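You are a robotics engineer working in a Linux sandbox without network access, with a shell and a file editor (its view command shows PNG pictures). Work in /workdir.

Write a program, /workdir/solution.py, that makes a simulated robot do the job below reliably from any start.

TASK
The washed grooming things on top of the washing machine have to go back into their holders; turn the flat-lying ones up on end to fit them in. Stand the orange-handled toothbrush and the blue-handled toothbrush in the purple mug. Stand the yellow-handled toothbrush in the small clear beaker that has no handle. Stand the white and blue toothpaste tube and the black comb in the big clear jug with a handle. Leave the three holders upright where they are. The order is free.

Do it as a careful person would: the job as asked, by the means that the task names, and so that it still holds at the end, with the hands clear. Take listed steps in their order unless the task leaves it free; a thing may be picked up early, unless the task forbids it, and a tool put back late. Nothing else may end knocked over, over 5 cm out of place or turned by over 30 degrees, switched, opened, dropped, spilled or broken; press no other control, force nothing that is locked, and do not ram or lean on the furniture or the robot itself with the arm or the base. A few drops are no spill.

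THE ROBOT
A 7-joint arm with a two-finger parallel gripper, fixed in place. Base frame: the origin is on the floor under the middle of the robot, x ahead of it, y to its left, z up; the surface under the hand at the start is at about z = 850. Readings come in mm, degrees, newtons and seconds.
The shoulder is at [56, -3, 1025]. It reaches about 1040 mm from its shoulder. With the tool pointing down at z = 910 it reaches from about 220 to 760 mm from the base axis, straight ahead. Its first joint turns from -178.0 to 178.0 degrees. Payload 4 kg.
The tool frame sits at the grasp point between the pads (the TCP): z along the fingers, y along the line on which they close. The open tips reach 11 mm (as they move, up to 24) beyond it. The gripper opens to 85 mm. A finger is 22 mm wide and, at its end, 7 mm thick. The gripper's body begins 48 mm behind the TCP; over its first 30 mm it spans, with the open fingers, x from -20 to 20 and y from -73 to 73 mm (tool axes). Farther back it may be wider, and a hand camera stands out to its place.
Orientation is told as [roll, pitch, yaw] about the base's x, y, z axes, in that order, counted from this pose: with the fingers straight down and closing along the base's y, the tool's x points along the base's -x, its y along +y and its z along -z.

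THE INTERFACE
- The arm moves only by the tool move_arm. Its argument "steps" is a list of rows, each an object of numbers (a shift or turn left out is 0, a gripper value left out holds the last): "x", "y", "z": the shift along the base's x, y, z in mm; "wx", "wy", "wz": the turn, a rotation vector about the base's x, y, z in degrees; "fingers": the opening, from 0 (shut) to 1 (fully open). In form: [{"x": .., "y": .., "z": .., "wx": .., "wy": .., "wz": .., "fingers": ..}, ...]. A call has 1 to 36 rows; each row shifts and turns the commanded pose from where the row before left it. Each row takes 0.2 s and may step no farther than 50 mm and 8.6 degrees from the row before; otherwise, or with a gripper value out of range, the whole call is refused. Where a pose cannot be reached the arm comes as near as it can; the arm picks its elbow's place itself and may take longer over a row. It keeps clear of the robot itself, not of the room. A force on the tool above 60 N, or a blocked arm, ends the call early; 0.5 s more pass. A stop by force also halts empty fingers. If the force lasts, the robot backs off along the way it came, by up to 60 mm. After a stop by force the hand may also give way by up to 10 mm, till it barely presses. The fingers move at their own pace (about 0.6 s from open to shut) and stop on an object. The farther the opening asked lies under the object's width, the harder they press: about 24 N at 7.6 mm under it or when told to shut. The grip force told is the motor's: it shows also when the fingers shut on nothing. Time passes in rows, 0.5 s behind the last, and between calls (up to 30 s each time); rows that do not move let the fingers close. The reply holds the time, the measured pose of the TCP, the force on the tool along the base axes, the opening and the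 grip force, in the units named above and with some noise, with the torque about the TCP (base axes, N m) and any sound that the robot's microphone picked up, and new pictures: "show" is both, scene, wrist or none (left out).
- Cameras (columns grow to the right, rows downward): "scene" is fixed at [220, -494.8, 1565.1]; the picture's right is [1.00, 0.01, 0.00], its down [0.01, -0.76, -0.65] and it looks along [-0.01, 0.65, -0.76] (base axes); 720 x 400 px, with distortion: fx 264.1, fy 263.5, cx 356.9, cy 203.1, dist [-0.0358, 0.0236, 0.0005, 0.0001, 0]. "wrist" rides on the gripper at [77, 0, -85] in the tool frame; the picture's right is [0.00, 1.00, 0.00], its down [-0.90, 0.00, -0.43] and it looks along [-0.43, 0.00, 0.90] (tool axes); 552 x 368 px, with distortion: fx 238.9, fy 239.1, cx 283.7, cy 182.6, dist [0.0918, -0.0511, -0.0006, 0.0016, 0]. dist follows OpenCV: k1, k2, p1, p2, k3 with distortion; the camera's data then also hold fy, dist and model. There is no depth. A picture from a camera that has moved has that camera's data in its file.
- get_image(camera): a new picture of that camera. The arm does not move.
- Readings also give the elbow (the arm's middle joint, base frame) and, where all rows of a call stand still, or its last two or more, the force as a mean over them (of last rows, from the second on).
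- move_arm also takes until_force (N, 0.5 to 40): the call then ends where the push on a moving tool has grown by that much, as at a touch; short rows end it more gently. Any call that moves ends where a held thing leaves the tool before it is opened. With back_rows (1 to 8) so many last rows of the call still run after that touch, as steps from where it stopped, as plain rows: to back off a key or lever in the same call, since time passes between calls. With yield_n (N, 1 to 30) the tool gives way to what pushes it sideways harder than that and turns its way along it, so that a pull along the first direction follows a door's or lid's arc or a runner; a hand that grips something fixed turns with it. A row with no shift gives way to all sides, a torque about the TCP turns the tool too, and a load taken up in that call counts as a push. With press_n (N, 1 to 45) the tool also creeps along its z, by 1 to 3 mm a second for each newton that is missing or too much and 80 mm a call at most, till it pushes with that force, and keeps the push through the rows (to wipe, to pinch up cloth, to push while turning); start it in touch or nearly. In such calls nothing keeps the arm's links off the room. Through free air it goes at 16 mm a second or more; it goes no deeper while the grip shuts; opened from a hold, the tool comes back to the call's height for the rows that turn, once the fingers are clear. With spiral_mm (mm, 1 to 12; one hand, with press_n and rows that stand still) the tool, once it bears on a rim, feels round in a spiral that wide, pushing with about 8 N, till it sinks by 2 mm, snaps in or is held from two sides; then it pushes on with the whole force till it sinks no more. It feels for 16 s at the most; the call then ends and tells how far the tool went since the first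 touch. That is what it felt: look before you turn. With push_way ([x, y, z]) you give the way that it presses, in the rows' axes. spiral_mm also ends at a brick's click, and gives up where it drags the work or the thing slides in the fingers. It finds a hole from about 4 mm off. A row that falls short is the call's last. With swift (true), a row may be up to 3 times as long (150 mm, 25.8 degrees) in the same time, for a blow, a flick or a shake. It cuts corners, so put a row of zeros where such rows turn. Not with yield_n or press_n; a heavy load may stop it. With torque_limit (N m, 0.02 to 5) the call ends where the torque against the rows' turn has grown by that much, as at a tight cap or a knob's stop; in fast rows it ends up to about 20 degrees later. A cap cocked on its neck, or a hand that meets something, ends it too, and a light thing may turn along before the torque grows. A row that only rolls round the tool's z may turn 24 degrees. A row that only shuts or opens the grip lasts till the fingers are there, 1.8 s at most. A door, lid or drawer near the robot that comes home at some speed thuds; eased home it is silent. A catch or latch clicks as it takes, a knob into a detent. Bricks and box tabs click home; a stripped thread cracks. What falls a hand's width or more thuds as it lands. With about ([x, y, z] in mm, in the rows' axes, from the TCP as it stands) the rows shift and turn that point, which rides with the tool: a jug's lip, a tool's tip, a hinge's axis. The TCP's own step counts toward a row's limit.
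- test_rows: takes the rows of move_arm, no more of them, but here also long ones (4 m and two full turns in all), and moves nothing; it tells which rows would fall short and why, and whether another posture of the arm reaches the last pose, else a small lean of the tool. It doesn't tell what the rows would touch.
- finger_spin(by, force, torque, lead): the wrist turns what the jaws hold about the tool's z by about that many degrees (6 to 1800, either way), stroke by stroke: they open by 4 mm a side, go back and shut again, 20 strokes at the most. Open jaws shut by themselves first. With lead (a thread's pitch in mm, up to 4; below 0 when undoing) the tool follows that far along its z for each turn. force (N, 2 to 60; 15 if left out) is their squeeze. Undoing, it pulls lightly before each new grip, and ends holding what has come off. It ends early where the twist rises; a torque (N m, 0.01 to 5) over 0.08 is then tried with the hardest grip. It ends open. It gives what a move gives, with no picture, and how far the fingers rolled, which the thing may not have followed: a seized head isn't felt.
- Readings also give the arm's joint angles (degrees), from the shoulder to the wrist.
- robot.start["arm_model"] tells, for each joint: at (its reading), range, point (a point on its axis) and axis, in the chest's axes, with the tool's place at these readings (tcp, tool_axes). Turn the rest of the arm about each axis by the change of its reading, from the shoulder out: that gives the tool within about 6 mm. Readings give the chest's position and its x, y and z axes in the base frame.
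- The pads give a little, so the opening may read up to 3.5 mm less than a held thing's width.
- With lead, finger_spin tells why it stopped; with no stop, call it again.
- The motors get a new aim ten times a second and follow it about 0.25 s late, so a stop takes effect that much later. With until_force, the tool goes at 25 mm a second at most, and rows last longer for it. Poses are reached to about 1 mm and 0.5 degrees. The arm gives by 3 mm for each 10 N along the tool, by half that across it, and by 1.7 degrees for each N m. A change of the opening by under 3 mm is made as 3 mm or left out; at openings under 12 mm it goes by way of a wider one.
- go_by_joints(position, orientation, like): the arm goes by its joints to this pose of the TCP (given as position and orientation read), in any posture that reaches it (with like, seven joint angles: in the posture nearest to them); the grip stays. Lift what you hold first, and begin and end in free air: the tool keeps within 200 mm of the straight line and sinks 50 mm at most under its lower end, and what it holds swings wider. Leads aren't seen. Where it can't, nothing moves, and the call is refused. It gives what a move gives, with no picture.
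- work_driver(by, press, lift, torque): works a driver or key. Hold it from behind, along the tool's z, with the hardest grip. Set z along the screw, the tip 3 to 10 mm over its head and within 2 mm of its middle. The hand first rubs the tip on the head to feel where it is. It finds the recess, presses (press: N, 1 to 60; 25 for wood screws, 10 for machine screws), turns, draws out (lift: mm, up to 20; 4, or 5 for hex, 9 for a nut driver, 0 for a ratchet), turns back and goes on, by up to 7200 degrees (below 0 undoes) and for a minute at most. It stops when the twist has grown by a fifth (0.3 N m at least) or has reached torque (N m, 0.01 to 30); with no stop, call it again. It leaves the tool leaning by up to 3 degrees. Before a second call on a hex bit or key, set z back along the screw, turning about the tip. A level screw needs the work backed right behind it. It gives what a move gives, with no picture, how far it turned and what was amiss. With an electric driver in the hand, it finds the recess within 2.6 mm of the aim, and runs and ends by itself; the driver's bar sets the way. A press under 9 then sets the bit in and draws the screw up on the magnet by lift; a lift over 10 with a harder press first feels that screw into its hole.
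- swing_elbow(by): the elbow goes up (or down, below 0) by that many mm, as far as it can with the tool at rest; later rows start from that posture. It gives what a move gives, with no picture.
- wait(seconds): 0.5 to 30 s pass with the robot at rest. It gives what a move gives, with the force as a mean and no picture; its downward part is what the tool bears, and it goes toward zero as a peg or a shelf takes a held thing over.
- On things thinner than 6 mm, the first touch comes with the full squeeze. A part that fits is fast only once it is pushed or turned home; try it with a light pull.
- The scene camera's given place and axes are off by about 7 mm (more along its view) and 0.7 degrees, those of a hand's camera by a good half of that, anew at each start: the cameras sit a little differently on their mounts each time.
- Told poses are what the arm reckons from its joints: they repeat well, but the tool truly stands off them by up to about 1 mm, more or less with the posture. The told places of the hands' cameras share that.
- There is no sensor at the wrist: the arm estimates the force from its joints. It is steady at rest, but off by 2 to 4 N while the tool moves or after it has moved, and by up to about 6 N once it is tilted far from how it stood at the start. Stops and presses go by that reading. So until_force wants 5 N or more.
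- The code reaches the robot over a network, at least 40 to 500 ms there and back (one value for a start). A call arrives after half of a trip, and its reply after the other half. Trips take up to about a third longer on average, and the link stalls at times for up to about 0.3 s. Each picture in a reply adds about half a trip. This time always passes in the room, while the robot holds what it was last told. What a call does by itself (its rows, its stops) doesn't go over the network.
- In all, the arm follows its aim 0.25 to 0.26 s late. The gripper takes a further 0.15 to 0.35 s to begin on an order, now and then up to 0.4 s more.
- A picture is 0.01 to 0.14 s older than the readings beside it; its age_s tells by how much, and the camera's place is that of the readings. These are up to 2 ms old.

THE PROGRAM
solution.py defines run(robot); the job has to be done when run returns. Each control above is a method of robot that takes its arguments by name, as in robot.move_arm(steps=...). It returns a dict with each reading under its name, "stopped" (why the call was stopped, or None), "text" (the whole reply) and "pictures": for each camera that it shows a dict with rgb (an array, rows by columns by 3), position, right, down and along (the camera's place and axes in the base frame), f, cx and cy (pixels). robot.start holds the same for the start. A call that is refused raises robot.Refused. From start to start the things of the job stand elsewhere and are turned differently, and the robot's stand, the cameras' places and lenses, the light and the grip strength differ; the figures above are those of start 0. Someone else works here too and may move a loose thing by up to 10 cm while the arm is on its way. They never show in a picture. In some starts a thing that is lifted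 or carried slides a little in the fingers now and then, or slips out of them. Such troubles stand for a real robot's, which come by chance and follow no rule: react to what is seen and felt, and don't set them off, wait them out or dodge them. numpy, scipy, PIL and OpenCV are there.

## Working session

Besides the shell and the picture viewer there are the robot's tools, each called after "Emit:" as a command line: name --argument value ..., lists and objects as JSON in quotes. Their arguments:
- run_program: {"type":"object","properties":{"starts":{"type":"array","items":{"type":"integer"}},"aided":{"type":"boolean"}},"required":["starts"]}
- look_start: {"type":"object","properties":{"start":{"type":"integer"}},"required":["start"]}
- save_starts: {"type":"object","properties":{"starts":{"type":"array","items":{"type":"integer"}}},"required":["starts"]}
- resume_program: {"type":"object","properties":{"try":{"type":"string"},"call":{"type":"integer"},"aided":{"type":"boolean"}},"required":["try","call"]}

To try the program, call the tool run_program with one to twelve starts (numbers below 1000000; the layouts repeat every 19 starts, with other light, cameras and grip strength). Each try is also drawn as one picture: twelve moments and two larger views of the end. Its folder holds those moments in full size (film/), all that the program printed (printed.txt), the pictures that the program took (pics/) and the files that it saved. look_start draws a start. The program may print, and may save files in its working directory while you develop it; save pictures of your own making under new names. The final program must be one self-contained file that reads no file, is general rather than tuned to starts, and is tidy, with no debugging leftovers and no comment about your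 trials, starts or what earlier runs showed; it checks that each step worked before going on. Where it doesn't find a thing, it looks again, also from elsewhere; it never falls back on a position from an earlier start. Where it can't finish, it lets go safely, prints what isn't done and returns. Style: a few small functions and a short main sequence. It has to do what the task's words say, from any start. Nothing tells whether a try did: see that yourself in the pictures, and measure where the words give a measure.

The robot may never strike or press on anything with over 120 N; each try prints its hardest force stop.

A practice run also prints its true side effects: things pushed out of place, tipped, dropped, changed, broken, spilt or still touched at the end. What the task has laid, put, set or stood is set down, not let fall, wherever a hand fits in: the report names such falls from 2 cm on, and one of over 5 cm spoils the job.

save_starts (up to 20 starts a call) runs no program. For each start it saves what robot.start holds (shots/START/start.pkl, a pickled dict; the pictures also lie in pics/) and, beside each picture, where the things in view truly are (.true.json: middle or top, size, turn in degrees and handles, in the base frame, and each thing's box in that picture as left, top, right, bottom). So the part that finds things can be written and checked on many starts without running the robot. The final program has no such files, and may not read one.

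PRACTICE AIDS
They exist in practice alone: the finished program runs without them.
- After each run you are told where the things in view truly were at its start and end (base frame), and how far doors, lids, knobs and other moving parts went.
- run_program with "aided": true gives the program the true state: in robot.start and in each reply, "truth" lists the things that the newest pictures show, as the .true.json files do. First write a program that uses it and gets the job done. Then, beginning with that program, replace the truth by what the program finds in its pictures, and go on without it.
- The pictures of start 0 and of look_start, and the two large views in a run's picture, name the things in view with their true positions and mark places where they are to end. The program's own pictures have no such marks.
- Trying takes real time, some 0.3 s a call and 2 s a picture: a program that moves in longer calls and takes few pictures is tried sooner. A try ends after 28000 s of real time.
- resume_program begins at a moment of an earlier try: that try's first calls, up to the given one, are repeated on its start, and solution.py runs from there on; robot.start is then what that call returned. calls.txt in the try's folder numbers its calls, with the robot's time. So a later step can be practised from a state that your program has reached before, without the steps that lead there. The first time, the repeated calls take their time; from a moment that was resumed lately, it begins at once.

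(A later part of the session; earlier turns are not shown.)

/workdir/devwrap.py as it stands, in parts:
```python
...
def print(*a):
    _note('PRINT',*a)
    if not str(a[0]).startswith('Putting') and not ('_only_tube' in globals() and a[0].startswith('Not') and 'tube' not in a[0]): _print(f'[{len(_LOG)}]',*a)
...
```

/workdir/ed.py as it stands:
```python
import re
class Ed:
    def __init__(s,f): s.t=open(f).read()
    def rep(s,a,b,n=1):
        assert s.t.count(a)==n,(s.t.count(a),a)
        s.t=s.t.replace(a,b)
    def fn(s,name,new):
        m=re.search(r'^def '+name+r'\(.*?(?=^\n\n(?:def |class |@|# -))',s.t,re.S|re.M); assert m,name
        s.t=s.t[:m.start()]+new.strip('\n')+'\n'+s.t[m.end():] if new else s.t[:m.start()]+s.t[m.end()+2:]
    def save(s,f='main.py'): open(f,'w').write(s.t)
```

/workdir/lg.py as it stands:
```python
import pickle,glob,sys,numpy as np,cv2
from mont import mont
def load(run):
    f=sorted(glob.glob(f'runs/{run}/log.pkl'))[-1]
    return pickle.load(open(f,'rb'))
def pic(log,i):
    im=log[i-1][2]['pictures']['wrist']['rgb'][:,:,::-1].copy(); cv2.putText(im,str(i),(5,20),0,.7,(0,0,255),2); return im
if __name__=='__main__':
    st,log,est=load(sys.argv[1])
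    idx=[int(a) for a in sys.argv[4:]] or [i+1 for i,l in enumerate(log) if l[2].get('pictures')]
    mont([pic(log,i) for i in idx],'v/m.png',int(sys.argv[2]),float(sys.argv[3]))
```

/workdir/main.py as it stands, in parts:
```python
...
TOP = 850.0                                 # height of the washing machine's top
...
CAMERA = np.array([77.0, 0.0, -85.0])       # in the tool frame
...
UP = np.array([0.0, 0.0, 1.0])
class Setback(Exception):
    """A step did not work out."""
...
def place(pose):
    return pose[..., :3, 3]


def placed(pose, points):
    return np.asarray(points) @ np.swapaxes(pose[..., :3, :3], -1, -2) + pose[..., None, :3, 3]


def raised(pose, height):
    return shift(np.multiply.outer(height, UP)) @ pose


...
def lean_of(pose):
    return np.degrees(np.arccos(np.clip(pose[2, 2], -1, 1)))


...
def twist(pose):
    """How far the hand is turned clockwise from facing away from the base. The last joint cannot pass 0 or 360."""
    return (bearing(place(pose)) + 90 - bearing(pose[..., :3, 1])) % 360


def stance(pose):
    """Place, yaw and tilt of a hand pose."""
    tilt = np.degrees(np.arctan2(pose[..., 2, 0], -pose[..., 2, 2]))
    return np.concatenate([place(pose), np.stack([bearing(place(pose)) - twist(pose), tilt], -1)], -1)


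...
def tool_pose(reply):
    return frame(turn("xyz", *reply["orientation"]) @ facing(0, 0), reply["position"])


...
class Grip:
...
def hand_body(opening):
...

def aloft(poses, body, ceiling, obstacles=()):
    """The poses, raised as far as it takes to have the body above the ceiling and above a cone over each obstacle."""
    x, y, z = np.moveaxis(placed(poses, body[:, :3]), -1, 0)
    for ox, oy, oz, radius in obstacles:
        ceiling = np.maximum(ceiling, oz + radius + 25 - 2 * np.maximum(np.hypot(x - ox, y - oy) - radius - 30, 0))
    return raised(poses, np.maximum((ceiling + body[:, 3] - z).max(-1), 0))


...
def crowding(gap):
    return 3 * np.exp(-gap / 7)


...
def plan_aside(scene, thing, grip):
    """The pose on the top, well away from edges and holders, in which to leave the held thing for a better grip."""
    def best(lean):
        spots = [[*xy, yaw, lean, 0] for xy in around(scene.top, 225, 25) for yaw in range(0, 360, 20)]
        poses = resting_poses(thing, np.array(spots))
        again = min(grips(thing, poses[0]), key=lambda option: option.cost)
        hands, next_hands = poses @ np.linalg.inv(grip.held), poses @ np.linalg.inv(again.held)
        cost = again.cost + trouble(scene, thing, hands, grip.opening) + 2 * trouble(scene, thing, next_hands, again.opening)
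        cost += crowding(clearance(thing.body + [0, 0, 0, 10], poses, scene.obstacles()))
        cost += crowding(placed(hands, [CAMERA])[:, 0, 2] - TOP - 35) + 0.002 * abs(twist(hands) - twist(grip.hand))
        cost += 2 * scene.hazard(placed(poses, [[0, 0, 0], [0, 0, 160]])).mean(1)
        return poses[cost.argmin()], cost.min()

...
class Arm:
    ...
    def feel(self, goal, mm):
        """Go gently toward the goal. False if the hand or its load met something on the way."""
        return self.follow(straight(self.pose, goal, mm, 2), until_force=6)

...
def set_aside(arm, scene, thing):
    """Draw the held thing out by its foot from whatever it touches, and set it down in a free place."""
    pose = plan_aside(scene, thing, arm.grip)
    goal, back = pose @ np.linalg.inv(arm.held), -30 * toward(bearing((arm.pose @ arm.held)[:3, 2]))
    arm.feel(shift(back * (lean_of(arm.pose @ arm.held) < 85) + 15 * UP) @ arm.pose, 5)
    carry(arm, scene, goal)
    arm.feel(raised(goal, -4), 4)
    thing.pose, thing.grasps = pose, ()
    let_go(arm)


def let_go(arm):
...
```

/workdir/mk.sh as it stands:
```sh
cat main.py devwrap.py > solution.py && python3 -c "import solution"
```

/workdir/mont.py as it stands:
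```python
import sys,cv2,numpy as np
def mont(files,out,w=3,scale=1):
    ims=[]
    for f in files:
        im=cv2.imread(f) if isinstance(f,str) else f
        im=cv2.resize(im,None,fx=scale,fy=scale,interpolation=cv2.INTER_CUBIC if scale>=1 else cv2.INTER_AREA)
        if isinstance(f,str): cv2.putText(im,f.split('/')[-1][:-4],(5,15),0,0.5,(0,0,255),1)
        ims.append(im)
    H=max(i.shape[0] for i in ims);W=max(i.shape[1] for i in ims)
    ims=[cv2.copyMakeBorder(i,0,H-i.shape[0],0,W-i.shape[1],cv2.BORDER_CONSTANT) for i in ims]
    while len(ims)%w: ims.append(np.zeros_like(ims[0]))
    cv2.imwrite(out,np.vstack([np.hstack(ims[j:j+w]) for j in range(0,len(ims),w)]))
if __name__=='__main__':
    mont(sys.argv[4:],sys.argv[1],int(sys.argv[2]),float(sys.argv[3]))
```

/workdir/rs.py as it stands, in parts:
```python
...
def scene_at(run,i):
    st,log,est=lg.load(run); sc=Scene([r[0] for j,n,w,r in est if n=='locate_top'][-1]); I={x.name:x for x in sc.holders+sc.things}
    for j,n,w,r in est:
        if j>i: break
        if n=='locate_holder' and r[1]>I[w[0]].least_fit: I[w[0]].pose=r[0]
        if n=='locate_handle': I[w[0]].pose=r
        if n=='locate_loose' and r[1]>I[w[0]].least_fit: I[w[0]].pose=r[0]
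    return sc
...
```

```bash
cd /workdir && sed -n '/^\[16[0-9] /,/^\[24[0-9] /p' runs/027_start27/dbg.txt | grep -v "locate_holder\|toothbrush\|comb" | cut -c1-220 | head -90
```

```text
[160 581s]    move_arm 4 t 371.5 [ 466.7  191.7 1050.2 -280.2  -55.1] j [-3, 17, 8, 113, -64, 70, -55] F [1.0, -2.0, -0.3] w 40.8 f 18.7  
[161 584s] still jug 0.40
[161 584s] locate_held toothpaste tube <[ 89.8   0.3 101.8] z-az -180 lean 135 x-az -180> 0.88 (0.2s)
[161 584s] plan_setting toothpaste tube <[591.4 337.7 990.6] z-az 66 lean 129 x-az -114> (0.4s)
[162 591s]    move_arm 9 t 376.2 [ 591.2  337.8 1132.7 -293.6  -50.6] j [19, 21, 6, 86, -55, 52, -101] F [0.5, -2.0, 1.9] w 54.4 f 0.1  
[163 594s]    wait 0 t 379.0 [ 591.1  337.7 1132.3 -293.6  -50.6] j [19, 21, 6, 86, -55, 52, -101] F [0.4, -1.9, 1.8] w 54.4 f 0.1  
[164 596s]    move_arm 1 t 380.6 [ 591.2  337.6 1132.3 -293.6  -50.6] j [19, 21, 6, 86, -55, 52, -101] F [0.5, -1.9, 1.8] w 0.0 f 30.6  
[164 596s] PRINT Setback: it slipped out of the fingers.
[165 598s]    move_arm 2 t 381.8 [ 591.1  337.6 1132.3 -293.6  -50.6] j [19, 21, 6, 86, -55, 52, -101] F [0.4, -2.0, 1.9] w 0.0 f 30.5  
[166 600s]    move_arm 1 t 383.6 [ 590.7  337.8 1132.4 -293.6  -50.6] j [19, 21, 6, 86, -55, 51, -100] F [0.6, -2.3, 1.9] w 85.3 f 0.0  
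[167 615s]    go_by_joints 0 t 396.3 [ 334.4  270.6 1200.3   -1.2   -0.2] j [39, 11, -7, 66, 2, 103, 133] F [0.3, -0.8, -0.2] w 85.3 f 0.1  
[168 618s]    move_arm 11 t 399.3 [ 102.3  406.7 1190.     5.9   -0. ] j [71, 15, -19, 63, 5, 103, 98] F [-0.4, -0.9, 1.2] w 85.3 f 0.2  
[170 623s]    move_arm 9 t 403.0 [ 288.9  318.7 1190.2  -22.     0.4] j [48, 12, -8, 67, 1, 101, 103] F [0.8, -1.5, 0.4] w 85.3 f 0.1  
[172 629s]    move_arm 9 t 407.0 [ 414.1  149.8 1190.2  -50.3   -0.1] j [27, 10, 5, 69, -1, 101, 108] F [0.9, -0.7, 2.1] w 85.3 f 0.2  
[174 633s]    move_arm 5 t 410.0 [ 486.   235.5 1189.1  -44.2  -11.8] j [39, 24, 6, 51, 10, 103, 104] F [0.6, -1.6, 0.3] w 85.3 f 0.0  
[176 639s]    move_arm 10 t 413.9 [ 340.9  420.  1190.1  -19.4  -12.2] j [63, 28, -1, 45, 13, 106, 100] F [0.4, -1.0, 0.9] w 85.3 f 0.0  
[178 645s]    move_arm 9 t 418.5 [ 150.8  518.4 1190.6    4.1  -12.2] j [84, 32, -9, 38, 18, 109, 99] F [1.3, -0.6, 1.2] w 85.3 f 0.0  
[180 656s]    move_arm 14 t 426.2 [ 421.8  312.8 1117.4   17.7  -24.8] j [45, 7, -4, 91, 15, 61, 144] F [-0.2, -1.7, 0.8] w 85.3 f 0.1  
[182 663s]    move_arm 13 t 430.8 [ 341.2  428.  1117.6  -47.3  -24.9] j [72, 35, 5, 49, 20, 105, 69] F [0.1, -0.3, 0.3] w 85.3 f 0.0  
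[184 673s]    move_arm 11 t 437.2 [ 518.5  233.8 1117.8    5.   -25.1] j [35, 12, 2, 86, 13, 61, 147] F [-0.5, -0.9, 1.1] w 85.3 f 0.0  
[186 678s]    move_arm 13 t 441.8 [ 464.1  364.1 1118.1  -60.1  -25.1] j [59, 41, 13, 40, 16, 108, 75] F [0.9, -0.9, 0.5] w 85.3 f 0.0  
[187 681s] locate_handle jug <[594.8 344.6 850. ] z-az 0 lean 0 x-az 72> (0.0s)
[188 690s]    move_arm 19 t 449.6 [ 302.5  392.1 1128.2   35.3  -14.8] j [53, 11, -12, 81, 10, 75, 149] F [-0.3, -1.8, -0.2] w 85.3 f 0.0  
[190 696s]    move_arm 13 t 454.2 [ 161.7  457.2 1117.3  -29.7  -25. ] j [89, 30, -4, 59, 24, 105, 61] F [0.9, -0.2, 0.9] w 85.3 f 0.2  
[191 708s] locate_loose toothpaste tube <[480.4 313.1 867.9] z-az 138 lean 95 x-az -42> 0.75 (5.3s)
[191 708s] PRINT Putting the toothpaste tube in the jug.
[191 709s] plan_grip toothpaste tube hand [432.  356.9 874.6 -42.2  45. ] held [-50.9  -0.  -41.5] open 64.0 (0.5s)
[192 726s]    move_arm 14 t 469.9 [ 432.5  357.3 1014.3  -42.1   44.8] j [18, 42, -6, 68, -36, 91, 120] F [0.0, -0.7, 1.2] w 85.3 f 0.1  
[193 729s]    move_arm 1 t 471.7 [ 432.5  356.8 1014.   -42.2   44.7] j [18, 42, -6, 68, -36, 91, 120] F [0.4, -1.0, 1.2] w 64.3 f 0.0  
[194 730s]    move_arm 1 t 472.7 [ 431.5  357.2 1004.1  -42.2   45.2] j [18, 42, -6, 69, -36, 90, 121] F [0.2, -2.0, 1.0] w 64.3 f 0.1  
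[195 732s] locate_loose toothpaste tube <[479.6 315.  867.9] z-az 138 lean 95 x-az -42> 0.70 (0.5s)
[195 733s] plan_grip toothpaste tube hand [475.3 318.8 875.4 -41.6 -15. ] held [-3.6  0.   8.7] open 64.0 (0.5s)
[196 739s]    move_arm 12 t 478.0 [ 475.9  318.6 1019.8  -41.7  -15. ] j [51, 30, 9, 74, 11, 76, 92] F [-0.6, -0.5, 0.3] w 64.3 f 0.0  
[197 740s]    move_arm 1 t 479.0 [ 475.6  318.8 1020.1  -41.6  -15.1] j [51, 30, 9, 74, 11, 76, 92] F [-0.2, -0.4, 0.4] w 64.3 f 0.0  
[198 741s]    move_arm 1 t 480.1 [ 475.1  319.2 1005.   -41.6  -14.8] j [52, 30, 10, 76, 10, 74, 92] F [0.1, -0.6, 0.9] w 64.3 f 0.1  
[199 744s] locate_loose toothpaste tube <[480.5 313.7 867.9] z-az 137 lean 95 x-az -43> 0.68 (0.5s)
[199 745s] plan_grip toothpaste tube hand [476.3 317.6 875.4 -42.8 -15. ] held [-3.6  0.   8.7] open 64.0 (0.9s)
[200 749s]    move_arm 4 t 484.3 [476.4 317.  925.7 -42.7 -15.1] j [52, 34, 10, 84, 11, 62, 88] F [-0.9, -0.4, 2.2] w 64.3 f 0.0  
[201 752s] locate_loose toothpaste tube <[484.2 312.7 867.9] z-az 138 lean 95 x-az -42> 0.76 (0.6s)
[201 753s] plan_grip toothpaste tube hand [479.9 316.5 875.4 -41.5 -15. ] held [-3.6  0.   8.7] open 64.0 (0.5s)
[202 755s]    move_arm 1 t 487.5 [479.5 316.7 919.9 -41.7 -15.1] j [51, 35, 9, 84, 11, 60, 89] F [-0.1, 0.3, 1.7] w 64.3 f 0.1  
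[203 759s]    move_arm 8 t 489.9 [481.  316.4 889.9 -41.7 -15.1] j [51, 37, 9, 86, 12, 56, 88] F [0.3, -0.8, 1.0] w 64.3 f 0.0  
[204 763s]    move_arm 13 t 493.1 [479.9 316.7 874.8 -41.3 -14.8] j [52, 38, 10, 87, 11, 55, 89] F [0.4, 0.0, 2.4] w 64.3 f 0.5 stopped in row 12: the force on the tool changed by as much as was asked; the commanded pose
[205 765s]    wait 0 t 494.3 [480.1 316.6 874.8 -41.3 -14.9] j [52, 38, 10, 87, 11, 54, 89] F [0.6, -0.2, 2.0] w 64.3 f 0.3  
[206 767s]    move_arm 1 t 495.3 [479.7 316.2 879.5 -41.3 -14.7] j [51, 38, 10, 87, 11, 54, 89] F [0.5, 0.3, 0.5] w 64.3 f 0.2  
[207 769s]    move_arm 1 t 496.9 [479.8 316.2 879.7 -41.3 -14.7] j [51, 38, 10, 87, 11, 54, 89] F [0.5, 0.4, 0.4] w 45.2 f 0.0  
[208 771s]    wait 0 t 498.2 [479.8 316.2 879.7 -41.3 -14.7] j [51, 38, 10, 87, 11, 54, 89] F [0.5, 0.4, 0.4] w 45.2 f 0.1  
[209 773s]    move_arm 1 t 499.7 [479.8 316.2 879.7 -41.3 -14.7] j [51, 38, 10, 87, 11, 54, 89] F [0.4, 0.4, 0.4] w 42.5 f 0.1  
[210 774s]    wait 0 t 500.9 [479.8 316.2 879.7 -41.3 -14.7] j [51, 38, 10, 87, 11, 54, 89] F [0.5, 0.4, 0.4] w 42.5 f 0.0  
[211 777s]    move_arm 1 t 502.4 [479.8 316.2 879.7 -41.3 -14.7] j [51, 38, 10, 87, 11, 54, 89] F [0.5, 0.3, 0.4] w 39.1 f 0.0  
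[212 779s]    wait 0 t 503.7 [479.8 316.3 879.7 -41.3 -14.7] j [51, 38, 10, 87, 11, 54, 89] F [0.5, 0.4, 0.5] w 39.1 f 0.1  
[213 782s]    move_arm 1 t 505.2 [479.8 316.3 880.  -41.3 -14.7] j [51, 38, 10, 87, 11, 55, 89] F [0.6, 0.5, 1.1] w 36.4 f 0.0  
[214 784s]    wait 0 t 506.5 [479.8 316.3 880.  -41.3 -14.6] j [51, 38, 10, 87, 11, 55, 89] F [0.7, 0.6, 1.1] w 36.4 f 0.1  
[215 788s]    move_arm 1 t 508.0 [479.7 316.1 880.1 -41.3 -14.6] j [51, 38, 10, 87, 11, 55, 89] F [0.1, -0.3, 1.2] w 33.3 f 0.3  
[216 790s]    wait 0 t 509.3 [479.7 316.1 880.1 -41.3 -14.6] j [51, 38, 10, 87, 11, 55, 89] F [0.2, -0.4, 1.2] w 33.3 f 0.4  
[217 793s]    move_arm 1 t 510.8 [479.6 316.1 880.2 -41.3 -14.6] j [51, 38, 10, 87, 11, 55, 89] F [0.0, -0.5, 3.1] w 31.6 f 5.5  
[218 796s]    wait 0 t 512.0 [479.6 316.1 880.3 -41.3 -14.6] j [51, 38, 10, 87, 11, 55, 89] F [0.0, -0.6, 3.0] w 31.6 f 4.9  
[219 799s]    move_arm 1 t 513.4 [479.6 316.2 880.4 -41.2 -14.6] j [51, 38, 10, 87, 11, 55, 89] F [0.1, -0.5, 3.3] w 29.9 f 12.6  
[220 801s]    wait 0 t 514.7 [479.6 316.2 880.4 -41.2 -14.6] j [51, 38, 10, 87, 11, 55, 89] F [0.1, -0.5, 3.2] w 29.9 f 12.6  
[221 803s]    move_arm 1 t 516.1 [479.7 316.3 880.5 -41.2 -14.6] j [51, 38, 10, 87, 11, 55, 89] F [0.1, -0.6, 3.2] w 29.2 f 19.7  
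[222 805s]    wait 0 t 517.4 [479.7 316.3 880.5 -41.2 -14.6] j [51, 38, 10, 87, 11, 55, 89] F [0.1, -0.5, 3.2] w 29.2 f 19.9  
[222 810s] plan_aside toothpaste tube <[204.7 346.1 850. ] z-az 0 lean 0 x-az -20> (5.0s)
[223 822s]    move_arm 4 t 523.8 [479.6 316.7 894.6 -41.3 -14.7] j [51, 37, 9, 86, 11, 57, 89] F [0.1, -0.4, -1.0] w 29.2 f 19.6  
[224 837s]    move_arm 30 t 530.7 [ 338.3  332.9  962.5 -134.1   -0.2] j [67, 22, 23, 96, -9, 64, 5] F [0.6, -0.7, 0.2] w 29.2 f 19.6  
[225 854s]    move_arm 30 t 539.1 [ 197.9  348.8  946.3 -200.1   80.1] j [110, 53, 3, 100, 50, 96, -158] F [-1.3, -2.3, 1.4] w 29.2 f 19.4  
[226 863s]    move_arm 24 t 543.3 [ 197.9  349.   887.7 -200.    79.9] j [109, 60, 1, 99, 50, 92, -163] F [-0.9, -0.1, 2.1] w 29.2 f 20.2 stopped in row 17: the force on the tool changed by as much as was asked; the comm
[227 866s]    wait 0 t 544.6 [ 197.9  348.8  887.7 -200.1   79.9] j [109, 60, 1, 99, 50, 92, -163] F [-0.9, -0.6, 1.2] w 29.2 f 19.7  
[228 868s]    move_arm 1 t 546.0 [ 197.9  348.8  887.8 -200.    79.9] j [109, 60, 1, 99, 50, 92, -163] F [-1.3, -0.7, 2.1] w 45.2 f 0.3  
[229 871s]    move_arm 3 t 547.4 [ 165.1  360.4  893.1 -200.    79.9] j [109, 61, -4, 94, 50, 98, -163] F [-0.1, -1.1, 1.0] w 45.2 f 0.1  
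[229 871s] plan_grip toothpaste tube hand [196.7 349.  988.5 -20.  -45. ] held [ 91.9   0.  103.9] open 78 (0.3s)
[230 883s]    move_arm 33 t 555.0 [ 182.   354.6 1067.3 -142.2    0.1] j [52, 10, -22, 92, 4, 78, -38] F [-0.4, -0.7, 0.5] w 45.2 f 0.1  
[231 891s]    move_arm 32 t 562.2 [ 196.3  349.6 1053.7  -20.2  -45.1] j [74, 25, -36, 96, 47, 98, 40] F [-0.1, 0.0, 0.9] w 45.2 f 0.0  
[232 893s]    move_arm 1 t 563.8 [ 196.4  349.8 1053.7  -20.2  -45.1] j [74, 25, -36, 95, 47, 98, 40] F [-0.2, -0.2, 1.3] w 78.5 f 0.0  
[233 894s]    move_arm 1 t 564.8 [ 197.5  348.8 1037.6  -20.3  -45. ] j [74, 26, -36, 97, 47, 96, 38] F [-1.7, -0.1, 1.2] w 78.5 f 0.0  
[234 896s] locate_loose toothpaste tube <[204.7 348.1 850. ] z-az 143 lean 0 x-az 143> 0.00 (0.5s)
[234 896s] PRINT Setback: it is no longer where it was.
[235 899s]    move_arm 4 t 568.0 [ 197.3  348.6 1107.7  -20.3  -44.7] j [73, 22, -36, 89, 46, 104, 48] F [1.4, -0.3, 0.3] w 78.5 f 0.0  
[236 900s]    move_arm 1 t 569.4 [ 197.3  348.6 1107.4  -20.3  -44.7] j [73, 22, -36, 89, 46, 105, 48] F [1.4, -0.3, 0.3] w 85.3 f 0.0  
[237 906s]    go_by_joints 0 t 574.7 [ 335.2  270.  1199.8   -1.4   -0.1] j [41, 11, -5, 66, 1, 103, 133] F [-0.3, -2.0, 0.8] w 85.3 f 0.1  
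[238 909s]    move_arm 11 t 577.7 [ 150.7  391.7 1189.7   49.2    0.3] j [61, 15, -23, 64, 6, 102, 147] F [0.4, 0.1, 0.8] w 85.3 f 0.0  
[240 914s]    move_arm 9 t 581.5 [ 325.6  280.9 1190.3   21.    -0.3] j [40, 11, -8, 68, 2, 101, 153] F [-0.5, 0.1, 0.3] w 85.3 f 0.0  
```

```bash
cd /workdir && python3 - <<EOF
import lg,numpy as np
from main import *
np.set_printoptions(suppress=True,precision=1)
for run in ['027_start27','027_start24','027_start26','027_start28']:
    st,log,est=lg.load(run)
    top=[r[0] for j,n,w,r in est if n=='locate_top'][-1]
    for j,n,w,r in est:
        if n=='plan_aside':
            g=[r2 for j2,n2,w2,r2 in est if n2=='plan_grip' and j2<=j][-1]
            print(run,j,'aside',place(r),'in top',(np.linalg.inv(top)@r)[:2,3],'grip',stance(g[0]),'along',np.linalg.inv(g[1])[2,3].round())
            for i in range(j-1,j+14):
                rep=log[i][2]; T=[t for t in rep['truth'] if 'paste' in t['name']]
                P=tool_pose(rep)
                if i<j+9: print('   ',i+1,log[i][0][:4],stance(P),rep['width'],rep.get('sound') or '',[(t['centre'],t['yaw'],t['tilt']) for t in T], 'plan', placed(P@g[1],[79*UP])[0], 'stopped' if rep['stopped'] else '')
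EOF
```

```text
027_start27 108 aside [256.4 373.7 867.9] in top [-120.5  127.5] grip [ 563.1  508.1  875.4 -284.   -15. ] along 77.0
    108 wait [ 563.2  507.6  875.9 -283.9  -15. ] 36.0  [([561.0, 503.0, 862.0], 163.0, 95)] plan [563.3 508.1 861.5] 
    109 move [ 562.9  507.2  890.3 -283.9  -15. ] 36.0  [([561.0, 503.0, 877.0], 163.0, 95)] plan [563.  507.7 875.9] 
    110 move [ 195.9  425.5  927.6 -220.3  -14.9] 36.0  [([199.0, 422.0, 914.0], -133.0, 95)] plan [195.5 425.9 913.2] 
    111 move [ 196.   423.7  875.6 -219.8  -15. ] 36.0  [([199.0, 420.0, 862.0], -133.0, 95)] plan [195.6 424.1 861.2] stopped
    112 wait [ 196.   423.7  875.6 -219.8  -15. ] 36.0  [([199.0, 420.0, 862.0], -133.0, 95)] plan [195.6 424.1 861.2] 
    113 move [ 196.1  423.7  875.7 -219.8  -15. ] 52.4  [([199.0, 420.0, 862.0], -133.0, 95)] plan [195.7 424.1 861.3] 
    114 move [ 203.1  417.7  910.1 -219.9  -15. ] 52.4  [([199.0, 420.0, 862.0], -133.0, 95)] plan [202.7 418.1 895.7] 
    115 move [ 193.7  426.9 1020.1 -220.5   45.1] 52.4  [([199.0, 420.0, 862.0], -133.0, 95)] plan [ 203.   419.  1012.5] 
    116 move [ 193.9  426.8 1020.  -220.5   45.1] 64.3  [([199.0, 420.0, 862.0], -133.0, 95)] plan [ 203.2  418.9 1012.4] 
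    117 move [ 193.8  425.2 1003.5 -219.9   45.2] 64.3  [([199.0, 420.0, 862.0], -133.0, 95)] plan [203.2 417.3 995.9] 
027_start27 137 aside [529.7 221.1 850. ] in top [   3. -160.] grip [ 194.4  426.5  874.6 -220.5   45. ] along 80.0
    137 wait [ 194.6  426.4  876.2 -220.4   45. ] 35.4  [([200.0, 421.0, 862.0], -133.0, 95)] plan [196.6 424.7 862.7] 
    138 move [ 194.5  426.4  890.7 -220.5   45. ] 35.4  [([200.0, 421.0, 876.0], -133.0, 95)] plan [196.5 424.7 877.2] 
    139 move [ 526.1  208.   980.3 -280.   -50.1] 35.4  [([529.0, 223.0, 974.0], -180.0, 2)] plan [528.5 221.5 978.9] 
    140 move [ 527.8  208.1  935.9 -279.9  -50.3] 35.4  [([530.0, 223.0, 929.0], -179.0, 2)] plan [530.2 221.6 934.5] stopped
    141 wait [ 527.8  208.2  936.1 -280.   -49.9] 35.4  [([530.0, 223.0, 929.0], -179.0, 2)] plan [530.2 221.7 934.6] 
    142 move [ 527.8  208.2  936.  -280.   -49.9] 51.3  [([528.0, 222.0, 929.0], -179.0, 0)] plan [530.2 221.7 934.5] 
    143 move [ 522.8  181.5  958.7 -280.   -49.9] 51.3  [([528.0, 222.0, 929.0], -179.0, 0)] plan [525.2 195.  957.2] 
    144 move [ 528.7  212.7 1052.8 -279.7  -45.1] 51.3  [([528.0, 222.0, 929.0], -179.0, 0)] plan [ 531.   226.  1050.2] 
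    145 move [ 528.5  212.7 1052.6 -279.6  -45.2] 77.9  [([528.0, 222.0, 929.0], -179.0, 0)] plan [ 530.8  226.  1050. ] 
    146 move [ 528.1  212.7 1037.9 -280.2  -44.7] 77.9  [([528.0, 222.0, 929.0], -179.0, 0)] plan [ 530.5  226.  1035.2] 
027_start27 222 aside [204.7 346.1 850. ] in top [-178.3  137.2] grip [479.9 316.5 875.4 -41.5 -15. ] along 5.0
    222 wait [479.7 316.3 880.5 -41.2 -14.6] 29.2  [([420.0, 367.0, 863.0], 49.0, 94)] plan [424.7 364.4 866.6] 
    223 move [479.6 316.7 894.6 -41.3 -14.7] 29.2  [([420.0, 367.0, 876.0], 49.0, 95)] plan [424.7 364.9 880.6] 
    224 move [ 338.3  332.9  962.5 -134.1   -0.2] 29.2  [([393.0, 391.0, 964.0], -40.0, 80)] plan [389.9 386.2 967.2] 
    225 move [ 197.9  348.8  946.3 -200.1   80.1] 29.2  [([210.0, 346.0, 1025.0], -95.0, 1)] plan [ 205.3  346.1 1020.3] 
    226 move [ 197.9  349.   887.7 -200.    79.9] 29.2  [([210.0, 346.0, 967.0], -95.0, 1)] plan [205.5 346.2 961.6] stopped
    227 wait [ 197.9  348.8  887.7 -200.1   79.9] 29.2  [([210.0, 346.0, 967.0], -95.0, 1)] plan [205.5 346.1 961.6] 
    228 move [ 197.9  348.8  887.8 -200.    79.9] 45.2  [([169.0, 348.0, 926.0], -92.0, 29)] plan [205.5 346.1 961.7] 
    229 move [ 165.1  360.4  893.1 -200.    79.9] 45.2  [([143.0, 366.0, 910.0], -93.0, 53)] plan [172.7 357.7 967. ] 
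    230 move [ 182.   354.6 1067.3 -142.2    0.1] 45.2  [([-150.0, 574.0, 12.0], -110.0, 95)] plan [ 240.6  400.1 1072.4] 
    231 move [ 196.3  349.6 1053.7  -20.2  -45.1] 45.2  [([-150.0, 574.0, 12.0], -110.0, 95)] plan [ 143.9  369.2 1004.7] 
027_start24 120 aside [460.3 292.1 867.9] in top [-15.2 -55.5] grip [ 463.7  362.2  875.4 -144.6   15. ] along 29.0
    120 wait [ 464.4  362.6  875.6 -144.5   14.8] 28.7  [([427.0, 335.0, 869.0], 123.0, 88)] plan [424.1 333.9 865.2] 
    121 move [ 464.1  362.9  890.3 -144.5   14.8] 28.7  [([426.0, 335.0, 883.0], 123.0, 88)] plan [423.8 334.2 879.9] 
    122 move [483.9 272.4 925.7 -40.5  17.6] 28.7  [([520.0, 242.0, 916.0], -128.0, 91)] plan [521.1 240.6 912.9] 
    123 move [483.2 272.7 875.9 -39.9  17.7] 28.7  [([520.0, 243.0, 870.0], -132.0, 88)] plan [520.7 241.3 863.1] stopped
    124 wait [483.2 272.7 875.9 -39.9  17.7] 28.7  [([520.0, 243.0, 870.0], -132.0, 88)] plan [520.7 241.3 863.1] 
    125 move [483.2 272.7 875.8 -39.9  17.7] 44.9  [([516.0, 237.0, 862.0], -131.0, 95)] plan [520.7 241.3 863. ] 
    126 move [490.8 266.4 909.1 -39.9  17.7] 44.9  [([513.0, 232.0, 862.0], -131.0, 95)] plan [528.3 235.  896.3] 
    127 move [ 523.5  238.9 1021.7  -39.9   45.3] 44.9  [([513.0, 232.0, 862.0], -131.0, 95)] plan [552.2 214.9 987.7] 
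    128 move [ 523.4  238.8 1021.4  -39.8   45.2] 64.0  [([513.0, 232.0, 862.0], -131.0, 95)] plan [552.1 214.8 987.4] 
    129 move [ 522.6  240.3 1004.5  -39.8   45.3] 64.0  [([513.0, 232.0, 862.0], -131.0, 95)] plan [551.3 216.3 970.5] 
027_start24 153 aside [537.  219.7 850. ] in top [  -1.6 -160.1] grip [515.9 228.3 874.6 -38.3  45. ] along 80.0
    153 wait [515.7 228.4 875.6 -38.4  44.9] 34.6  [([512.0, 232.0, 862.0], -131.0, 95)] plan [513.7 230.  862.1] 
    154 move [515.4 228.1 890.7 -38.3  45.1] 34.6  [([511.0, 232.0, 877.0], -131.0, 96)] plan [513.3 229.7 877.2] 
    155 move [524.2 224.9 979.6 -19.6 -49.9] 34.6  [([537.0, 220.0, 976.0], -99.0, 2)] plan [537.1 220.3 978.1] 
    156 move [524.4 225.4 933.5 -20.2 -50.3] 34.6  [([538.0, 221.0, 929.0], -99.0, 2)] plan [537.3 220.7 932.1] stopped
    157 wait [524.4 225.4 933.5 -20.2 -50.3] 34.6  [([538.0, 221.0, 929.0], -99.0, 2)] plan [537.3 220.7 932.1] 
    158 move [524.4 225.4 933.5 -20.2 -50.3] 50.5  [([538.0, 224.0, 929.0], -99.0, 1)] plan [537.3 220.7 932.1] 
    159 move [499.2 233.8 955.9 -20.2 -50.3] 50.5  [([538.0, 223.0, 929.0], -99.0, 0)] plan [512.1 229.1 954.5] 
    160 move [ 529.6  223.2 1053.6  -20.   -45. ] 50.5  [([538.0, 223.0, 929.0], -99.0, 0)] plan [ 542.3  218.5 1051. ] 
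    161 move [ 529.5  223.2 1053.4  -20.   -45. ] 78.5  [([538.0, 223.0, 929.0], -99.0, 0)] plan [ 542.2  218.5 1050.8] 
    162 move [ 528.3  222.3 1038.1  -20.   -45. ] 78.5  [([538.0, 223.0, 929.0], -99.0, 0)] plan [ 541.   217.7 1035.5] 
027_start26 165 aside [353.6 310.8 867.9] in top [-82.7  29.9] grip [ 539.2  204.3  875.4 -275.   -15. ] along 38.0
    165 wait [ 539.2  204.1  875.8 -275.2  -14.8] 31.6  [([542.0, 241.0, 862.0], 175.0, 95)] plan [542.9 244.3 861.3] 
    166 move [ 539.   204.   890.  -275.2  -14.7] 31.6  [([542.0, 241.0, 876.0], 175.0, 96)] plan [542.7 244.1 875.4] 
    167 move [ 334.9  344.5  927.6 -239.9  -14.8] 31.1  [([316.0, 377.0, 914.0], -150.0, 96)] plan [314.6 379.4 913.1] 
    168 move [ 335.3  344.9  875.7 -239.9  -15.4] 31.1  [([316.0, 377.0, 862.0], -150.0, 95)] plan [315.  379.9 861.6] stopped
    169 wait [ 335.3  345.1  875.7 -239.9  -15.4] 31.1  [([316.0, 377.0, 862.0], -150.0, 95)] plan [315.  380.1 861.6] 
    170 move [ 334.3  345.1  875.8 -239.9  -15.4] 47.3  [([315.0, 377.0, 862.0], -150.0, 95)] plan [314.  380.1 861.7] 
    171 move [ 339.7  336.3  909.8 -239.9  -15.4] 47.3  [([315.0, 377.0, 862.0], -150.0, 95)] plan [319.4 371.3 895.7] 
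    172 move [ 312.9  381.3 1021.6 -240.2   45.2] 47.3  [([315.0, 377.0, 862.0], -150.0, 95)] plan [309.2 387.9 979.4] 
    173 move [ 313.   382.  1020.1 -240.2   45.4] 64.1  [([315.0, 377.0, 862.0], -150.0, 95)] plan [309.3 388.5 977.9] 
    174 move [ 313.3  381.4 1004.6 -239.9   44.9] 64.1  [([315.0, 377.0, 862.0], -150.0, 95)] plan [309.5 388.2 962.5] 
027_start26 196 aside [286.1 391.  850. ] in top [-82.8 134.7] grip [ 314.2  381.4  874.6 -238.    45. ] along 80.0
    196 wait [ 314.5  381.4  876.1 -237.9   44.9] 33.9  [([317.0, 377.0, 862.0], -151.0, 95)] plan [315.9 379.2 862.6] 
    197 move [ 314.1  381.   890.8 -237.9   44.8] 33.9  [([316.0, 377.0, 877.0], -151.0, 95)] plan [315.5 378.8 877.3] 
    198 move [ 310.4  380.9  941.4 -238.1   29.1] 26.0  [([316.0, 402.0, 862.0], -129.0, 96)] plan [309.8 381.9 927.7] stopped
    199 move [ 310.6  380.2 1084.2 -238.2   29.1] 26.0  [([317.0, 403.0, 862.0], -129.0, 95)] plan [ 310.   381.2 1070.5] 
    200 move [ 310.5  380.5 1084.1 -238.2   29.1] 85.1  [([317.0, 403.0, 862.0], -129.0, 95)] plan [ 309.9  381.5 1070.4] 
    201 go_b [ 338.8  265.3 1200.    -2.    -0. ] 85.1  [([317.0, 403.0, 862.0], -129.0, 95)] plan [ 346.5  265.  1188.6] 
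    202 move [ 156.7  389.1 1189.9   48.1    0.1] 85.1  [([317.0, 403.0, 862.0], -129.0, 95)] plan [ 161.8  394.8 1178.5] 
    203 move [ 157.1  388.8 1190.    48.    -0. ] 85.1  [([317.0, 403.0, 862.0], -129.0, 95)] plan [ 162.3  394.5 1178.6] 
    204 move [ 329.4  276.4 1190.3   20.1    0.2] 85.1  [([317.0, 403.0, 862.0], -129.0, 95)] plan [ 336.6  279.1 1178.8] 
    205 move [ 328.9  276.8 1190.2   20.1    0.1] 85.1  [([317.0, 403.0, 862.0], -129.0, 95)] plan [ 336.1  279.5 1178.8] 
027_start26 249 aside [286.1 391.  850. ] in top [-82.8 134.7] grip [ 302.8  414.9  874.6 -216.7   45. ] along 95.0
    249 wait [ 302.2  415.3  875.6 -216.8   45. ] 36.1  [([317.0, 403.0, 862.0], -130.0, 95)] plan [316.3 404.8 862.1] 
    250 move [ 302.8  414.9  890.7 -216.8   44.9] 36.1  [([318.0, 403.0, 877.0], -130.0, 95)] plan [316.9 404.4 877.1] 
    251 move [ 299.4  401.7  969.6 -225.4    9.4] 29.7  [([262.0, 370.0, 862.0], 61.0, 96)] plan [303.9 397.1 948.4] stopped
    252 move [ 299.2  400.8 1084.7 -225.4    9.4] 29.1  [([262.0, 369.0, 862.0], 61.0, 95)] plan [ 303.7  396.2 1063.5] 
    253 move [ 299.1  400.9 1084.5 -225.4    9.5] 85.1  [([262.0, 369.0, 862.0], 61.0, 95)] plan [ 303.6  396.3 1063.3] 
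    254 go_b [ 338.4  264.9 1200.3   -2.2   -0. ] 85.1  [([262.0, 369.0, 862.0], 61.0, 95)] plan [ 335.5  265.  1178.3] 
    255 move [ 203.5  367.2 1189.3   16.     0.2] 85.1  [([262.0, 369.0, 862.0], 61.0, 95)] plan [ 200.7  366.4 1167.3] 
    256 move [ 203.8  366.8 1189.5   15.9    0.2] 85.1  [([262.0, 369.0, 862.0], 61.0, 95)] plan [ 201.   366.  1167.5] 
    257 move [ 360.4  234.  1190.4  -11.6   -0.2] 85.1  [([262.0, 369.0, 862.0], 61.0, 95)] plan [ 357.7  234.7 1168.4] 
    258 move [ 360.   234.3 1190.6  -11.6   -0.2] 85.1  [([262.0, 369.0, 862.0], 61.0, 95)] plan [ 357.3  235.  1168.6] 
027_start26 302 aside [286.1 391.  850. ] in top [-82.8 134.7] grip [ 245.3  376.9  874.6 -210.4   45. ] along 95.0
    302 wait [ 245.2  377.2  876.1 -210.5   45.1] 36.1  [([263.0, 367.0, 862.0], 62.0, 95)] plan [260.5 368.4 862.6] 
    303 move [ 245.2  377.7  890.7 -210.4   45. ] 36.1  [([263.0, 367.0, 877.0], 62.0, 95)] plan [260.4 368.8 877.2] 
    304 move [ 294.6  377.   994.9 -239.7  -50.1] 36.1  [([287.0, 391.0, 976.0], 20.0, 2)] plan [287.1 390.  978.6] 
    305 move [ 294.   378.   948.3 -239.7  -50.2] 36.1  [([286.0, 392.0, 929.0], 21.0, 1)] plan [286.3 391.  932. ] stopped
    306 wait [ 293.9  378.2  948.5 -240.2  -49.7] 36.1  [([286.0, 392.0, 929.0], 20.0, 1)] plan [286.4 391.1 932.1] 
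    307 move [ 293.9  378.3  948.5 -240.2  -49.7] 52.1  [([288.0, 391.0, 929.0], 20.0, 0)] plan [286.4 391.2 932.1] 
    308 move [ 307.3  354.9  970.6 -240.2  -50. ] 52.1  [([288.0, 392.0, 929.0], 20.0, 0)] plan [299.9 368.  954.3] 
    309 move [ 290.   384.2 1053.2 -239.9  -45. ] 52.1  [([288.0, 392.0, 929.0], 20.0, 0)] plan [ 283.2  395.9 1035.6] 
    310 move [ 290.1  383.9 1053.3 -239.9  -45.1] 78.1  [([288.0, 392.0, 929.0], 20.0, 0)] plan [ 283.3  395.6 1035.7] 
    311 move [ 290.1  383.9 1037.7 -240.   -45.1] 78.1  [([288.0, 392.0, 929.0], 20.0, 0)] plan [ 283.3  395.6 1020.1] 
027_start28 161 aside [444.4 301.3 867.9] in top [-14.8 -90.2] grip [619.3 217.2 873.3 -31.8  -0. ] along 73.0
    161 wait [619.8 217.  873.  -31.7  -0. ] 35.2  [([621.0, 217.0, 862.0], -125.0, 95)] plan [624.4 214.2 860.7] 
    162 move [619.8 217.3 885.8 -31.7   0.1] 35.2  [([621.0, 217.0, 875.0], -125.0, 95)] plan [624.4 214.5 873.5] 
    163 move [499.4 253.6 947.4 -40.1  -0. ] 35.2  [([500.0, 254.0, 936.0], -134.0, 95)] plan [503.5 250.1 935.1] 
    164 move [501.2 254.1 873.1 -40.1   0.1] 35.2  [([502.0, 254.0, 862.0], -134.0, 95)] plan [505.3 250.6 860.8] stopped
    165 wait [501.2 254.1 873.1 -40.1   0.1] 35.2  [([502.0, 254.0, 862.0], -134.0, 95)] plan [505.3 250.6 860.8] 
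    166 move [501.3 254.1 873.1 -40.1   0.1] 51.2  [([502.0, 254.0, 862.0], -134.0, 95)] plan [505.4 250.6 860.8] 
    167 move [501.6 253.7 908.8 -40.1   0.1] 51.2  [([502.0, 254.0, 862.0], -134.0, 95)] plan [505.7 250.2 896.5] 
    168 move [ 507.8  249.  1020.5  -40.1   44.9] 51.2  [([502.0, 254.0, 862.0], -134.0, 95)] plan [ 504.1  252.2 1008. ] 
    169 move [ 507.6  249.1 1020.2  -40.1   44.9] 64.0  [([502.0, 254.0, 862.0], -134.0, 95)] plan [ 503.9  252.3 1007.7] 
    170 move [ 506.   249.3 1004.2  -40.1   45.1] 64.0  [([502.0, 254.0, 862.0], -134.0, 95)] plan [502.2 252.4 991.7] 
027_start28 190 aside [396.1 278.9 850. ] in top [-65.9 -75.2] grip [504.2 248.2 874.6 -41.3  45. ] along 80.0
    190 wait [503.9 248.5 875.4 -41.4  45. ] 34.8  [([500.0, 252.0, 862.0], -135.0, 95)] plan [501.9 250.2 861.9] 
    191 move [503.5 248.5 890.6 -41.5  45. ] 34.8  [([500.0, 252.0, 877.0], -135.0, 95)] plan [501.5 250.3 877.1] 
    192 move [383.7 284.2 980.5 -20.1 -50.1] 34.8  [([397.0, 280.0, 976.0], -100.0, 2)] plan [396.6 279.5 979.1] 
    193 move [383.6 284.3 933.7 -20.  -49.9] 34.8  [([397.0, 280.0, 929.0], -99.0, 2)] plan [396.5 279.6 932.2] stopped
    194 wait [383.6 284.3 933.7 -20.1 -50. ] 34.8  [([397.0, 280.0, 929.0], -99.0, 2)] plan [396.5 279.6 932.2] 
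    195 move [383.6 284.3 933.7 -20.1 -50. ] 50.8  [([397.0, 281.0, 929.0], -99.0, 1)] plan [396.5 279.6 932.2] 
    196 move [357.8 293.9 956.2 -20.1 -49.9] 50.8  [([397.0, 282.0, 929.0], -99.0, 0)] plan [370.7 289.2 954.7] 
    197 move [ 389.4  282.2 1053.6  -20.   -45. ] 50.8  [([397.0, 282.0, 929.0], -99.0, 0)] plan [ 402.1  277.6 1051. ] 
    198 move [ 389.1  282.2 1053.5  -20.   -45.1] 78.0  [([397.0, 282.0, 929.0], -99.0, 0)] plan [ 401.8  277.6 1050.9] 
    199 move [ 387.3  281.4 1037.6  -20.   -44.9] 78.0  [([397.0, 282.0, 929.0], -99.0, 0)] plan [ 400.   276.8 1034.9] 
```

```bash
cd /workdir && cp main.py main_v7.py && cat > p8.py <<'EOF'
from ed import Ed
e=Ed('main_v7.py')
e.rep('''        cost += crowding(placed(hands, [CAMERA])[:, 0, 2] - TOP - 35) + 0.002 * abs(twist(hands) - twist(grip.hand))
''','''        cost += crowding(headroom(hands, grip.opening) - 10) + 0.002 * abs(twist(hands) - twist(grip.hand))
''')
e.rep('''def aloft(poses''','''def headroom(hands, opening):
    """How far the hand, all but its fingers, is above the top."""
    body = hand_body(opening)
    body = body[body[:, 2] < -40]
    return (placed(hands, body[:, :3])[..., 2] - body[:, 3]).min(-1) - TOP


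def aloft(poses''')
e.rep('''    arm.feel(raised(goal, -4), 4)
    thing.pose, thing.grasps = pose, ()
''','''    arm.feel(raised(goal, -4), 4)
    if place(arm.pose)[2] - place(goal)[2] > 12:
        raise Setback("it met something on its way down")
    thing.pose, thing.grasps = pose, ()
''')
e.save()
EOF
python3 p8.py && cat > t25.py <<'EOF'
from rs import *
for run in ['027_start27','027_start24','027_start26','027_start28']:
    st,log,est=lg.load(run)
    for j,n,w,r in est:
        if n=='plan_aside':
            g=[r2 for j2,n2,w2,r2 in est if n2=='plan_grip' and j2<=j][-1]
            sc=scene_at(run,j); th=sc.things[0]; th.pose=None; G=Grip(g[0],g[1],g[2],0,True)
            p=plan_aside(sc,th,G); h=p@np.linalg.inv(G.held)
            print(run,j,'was',place(r),round(lean_of(r)),'now',place(p),round(lean_of(p)),'hand',stance(h),'headroom %.0f'%headroom(h,g[2]),'at grip %.0f'%headroom(g[0],g[2]))
EOF
python3 t25.py; cat t17.py
```

```text
027_start27 108 was [256.4 373.7 867.9] 95 now [256.4 373.7 867.9] 95 hand [ 196.5  423.9  875.4 -220.   -15. ] headroom 48 at grip 48
027_start27 137 was [529.7 221.1 850. ] 0 now [529.7 221.1 850. ] 0 hand [ 527.3  207.6  930.5 -280.   -50. ] headroom 58 at grip 35
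027_start27 222 was [204.7 346.1 850. ] 0 now [287.4 384.2 867.9] 95 hand [282.1 386.1 875.4 -20.  -15. ] headroom 48 at grip 48
027_start24 120 was [460.3 292.1 867.9] 95 now [460.3 292.1 867.9] 95 hand [483.2 273.  873.9 -40.   17.8] headroom 46 at grip 48
027_start24 153 was [537.  219.7 850. ] 0 now [437.  569.7 850. ] 0 hand [424.1 565.  930.5  20.  -50. ] headroom 58 at grip 35
027_start26 165 was [353.6 310.8 867.9] 95 now [353.6 310.8 867.9] 95 hand [ 334.4  344.   875.4 -240.   -15. ] headroom 48 at grip 48
027_start26 196 was [286.1 391.  850. ] 0 now [286.1 416.  850. ] 0 hand [ 293.   404.1  930.5 -240.   -50. ] headroom 58 at grip 35
027_start26 249 was [286.1 391.  850. ] 0 now [286.1 416.  850. ] 0 hand [ 293.7  403.   945.3 -240.   -50. ] headroom 73 at grip 35
027_start26 302 was [286.1 391.  850. ] 0 now [286.1 416.  850. ] 0 hand [ 293.7  403.   945.3 -240.   -50. ] headroom 73 at grip 35
027_start28 161 was [444.4 301.3 867.9] 95 now [263.3 515.8 867.9] 95 hand [332.2 490.8 873.3 -20.   -0. ] headroom 47 at grip 47
027_start28 190 was [396.1 278.9 850. ] 0 now [346.1 503.9 850. ] 0 hand [333.2 499.2 930.5  20.  -50. ] headroom 58 at grip 35
from pl import *
import time,collections
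rng=np.random.default_rng(int(sys.argv[2]) if sys.argv[2:] else 0); C=collections.Counter(); t0=time.time()
for n in range(int(sys.argv[1])):
    s=int(rng.integers(19)); sc=true_scene(s); th=sc.things[0]; inv=np.linalg.inv(sc.top)
    loc=lambda p: placed(inv,[p])[0][:2].round().astype(int).tolist()
    while 1:
        xy=placed(sc.top,[[rng.uniform(-250,250),rng.uniform(-280,280),0]])[0]
        P=resting_poses(th,np.array([[xy[0],xy[1],rng.uniform(0,360),95,0]]))[0]
        g=clearance(th.body,P,sc.obstacles(but=th))
        if g>-1 and (abs(placed(inv@P,[[0,0,20],[0,0,110]])[:,:2])<TOP_SIZE/2).all(): break
    th.pose=P; seq=[]
    try:
        for k in range(4):
            gr=plan_grip(sc,th,np.eye(4))
            if not gr.makeshift: break
            th.pose=None; th.pose=plan_aside(sc,th,gr); seq.append('S' if lean_of(th.pose)<5 else 'L')
            if n<8: print(s,'grip',stance(gr.hand)[3:],round(gr.cost,2),'->',loc(place(th.pose)),seq[-1],'gap',round(float(clearance(th.body,th.pose,sc.obstacles(but=th)))))
    except Setback: seq.append('X'); print('  none',s,loc(place(P)),loc(placed(P,[160*UP])[0]),'gap',round(float(g)),'R',length(placed(P,[[0,0,0],[0,0,160]])[:,:2]))
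    C[''.join(seq)]+=1
print(C,time.time()-t0)
```

```bash
cd /workdir && sh mk.sh && tail -3 solution.py
```

```text
    try: _run(_Proxy(robot))
    except Exception: _note(_tb.format_exc()); print(_tb.format_exc()[-600:])
    finally: _pk.dump((robot.start,_LOG,_EST),open('log.pkl','wb'))
```

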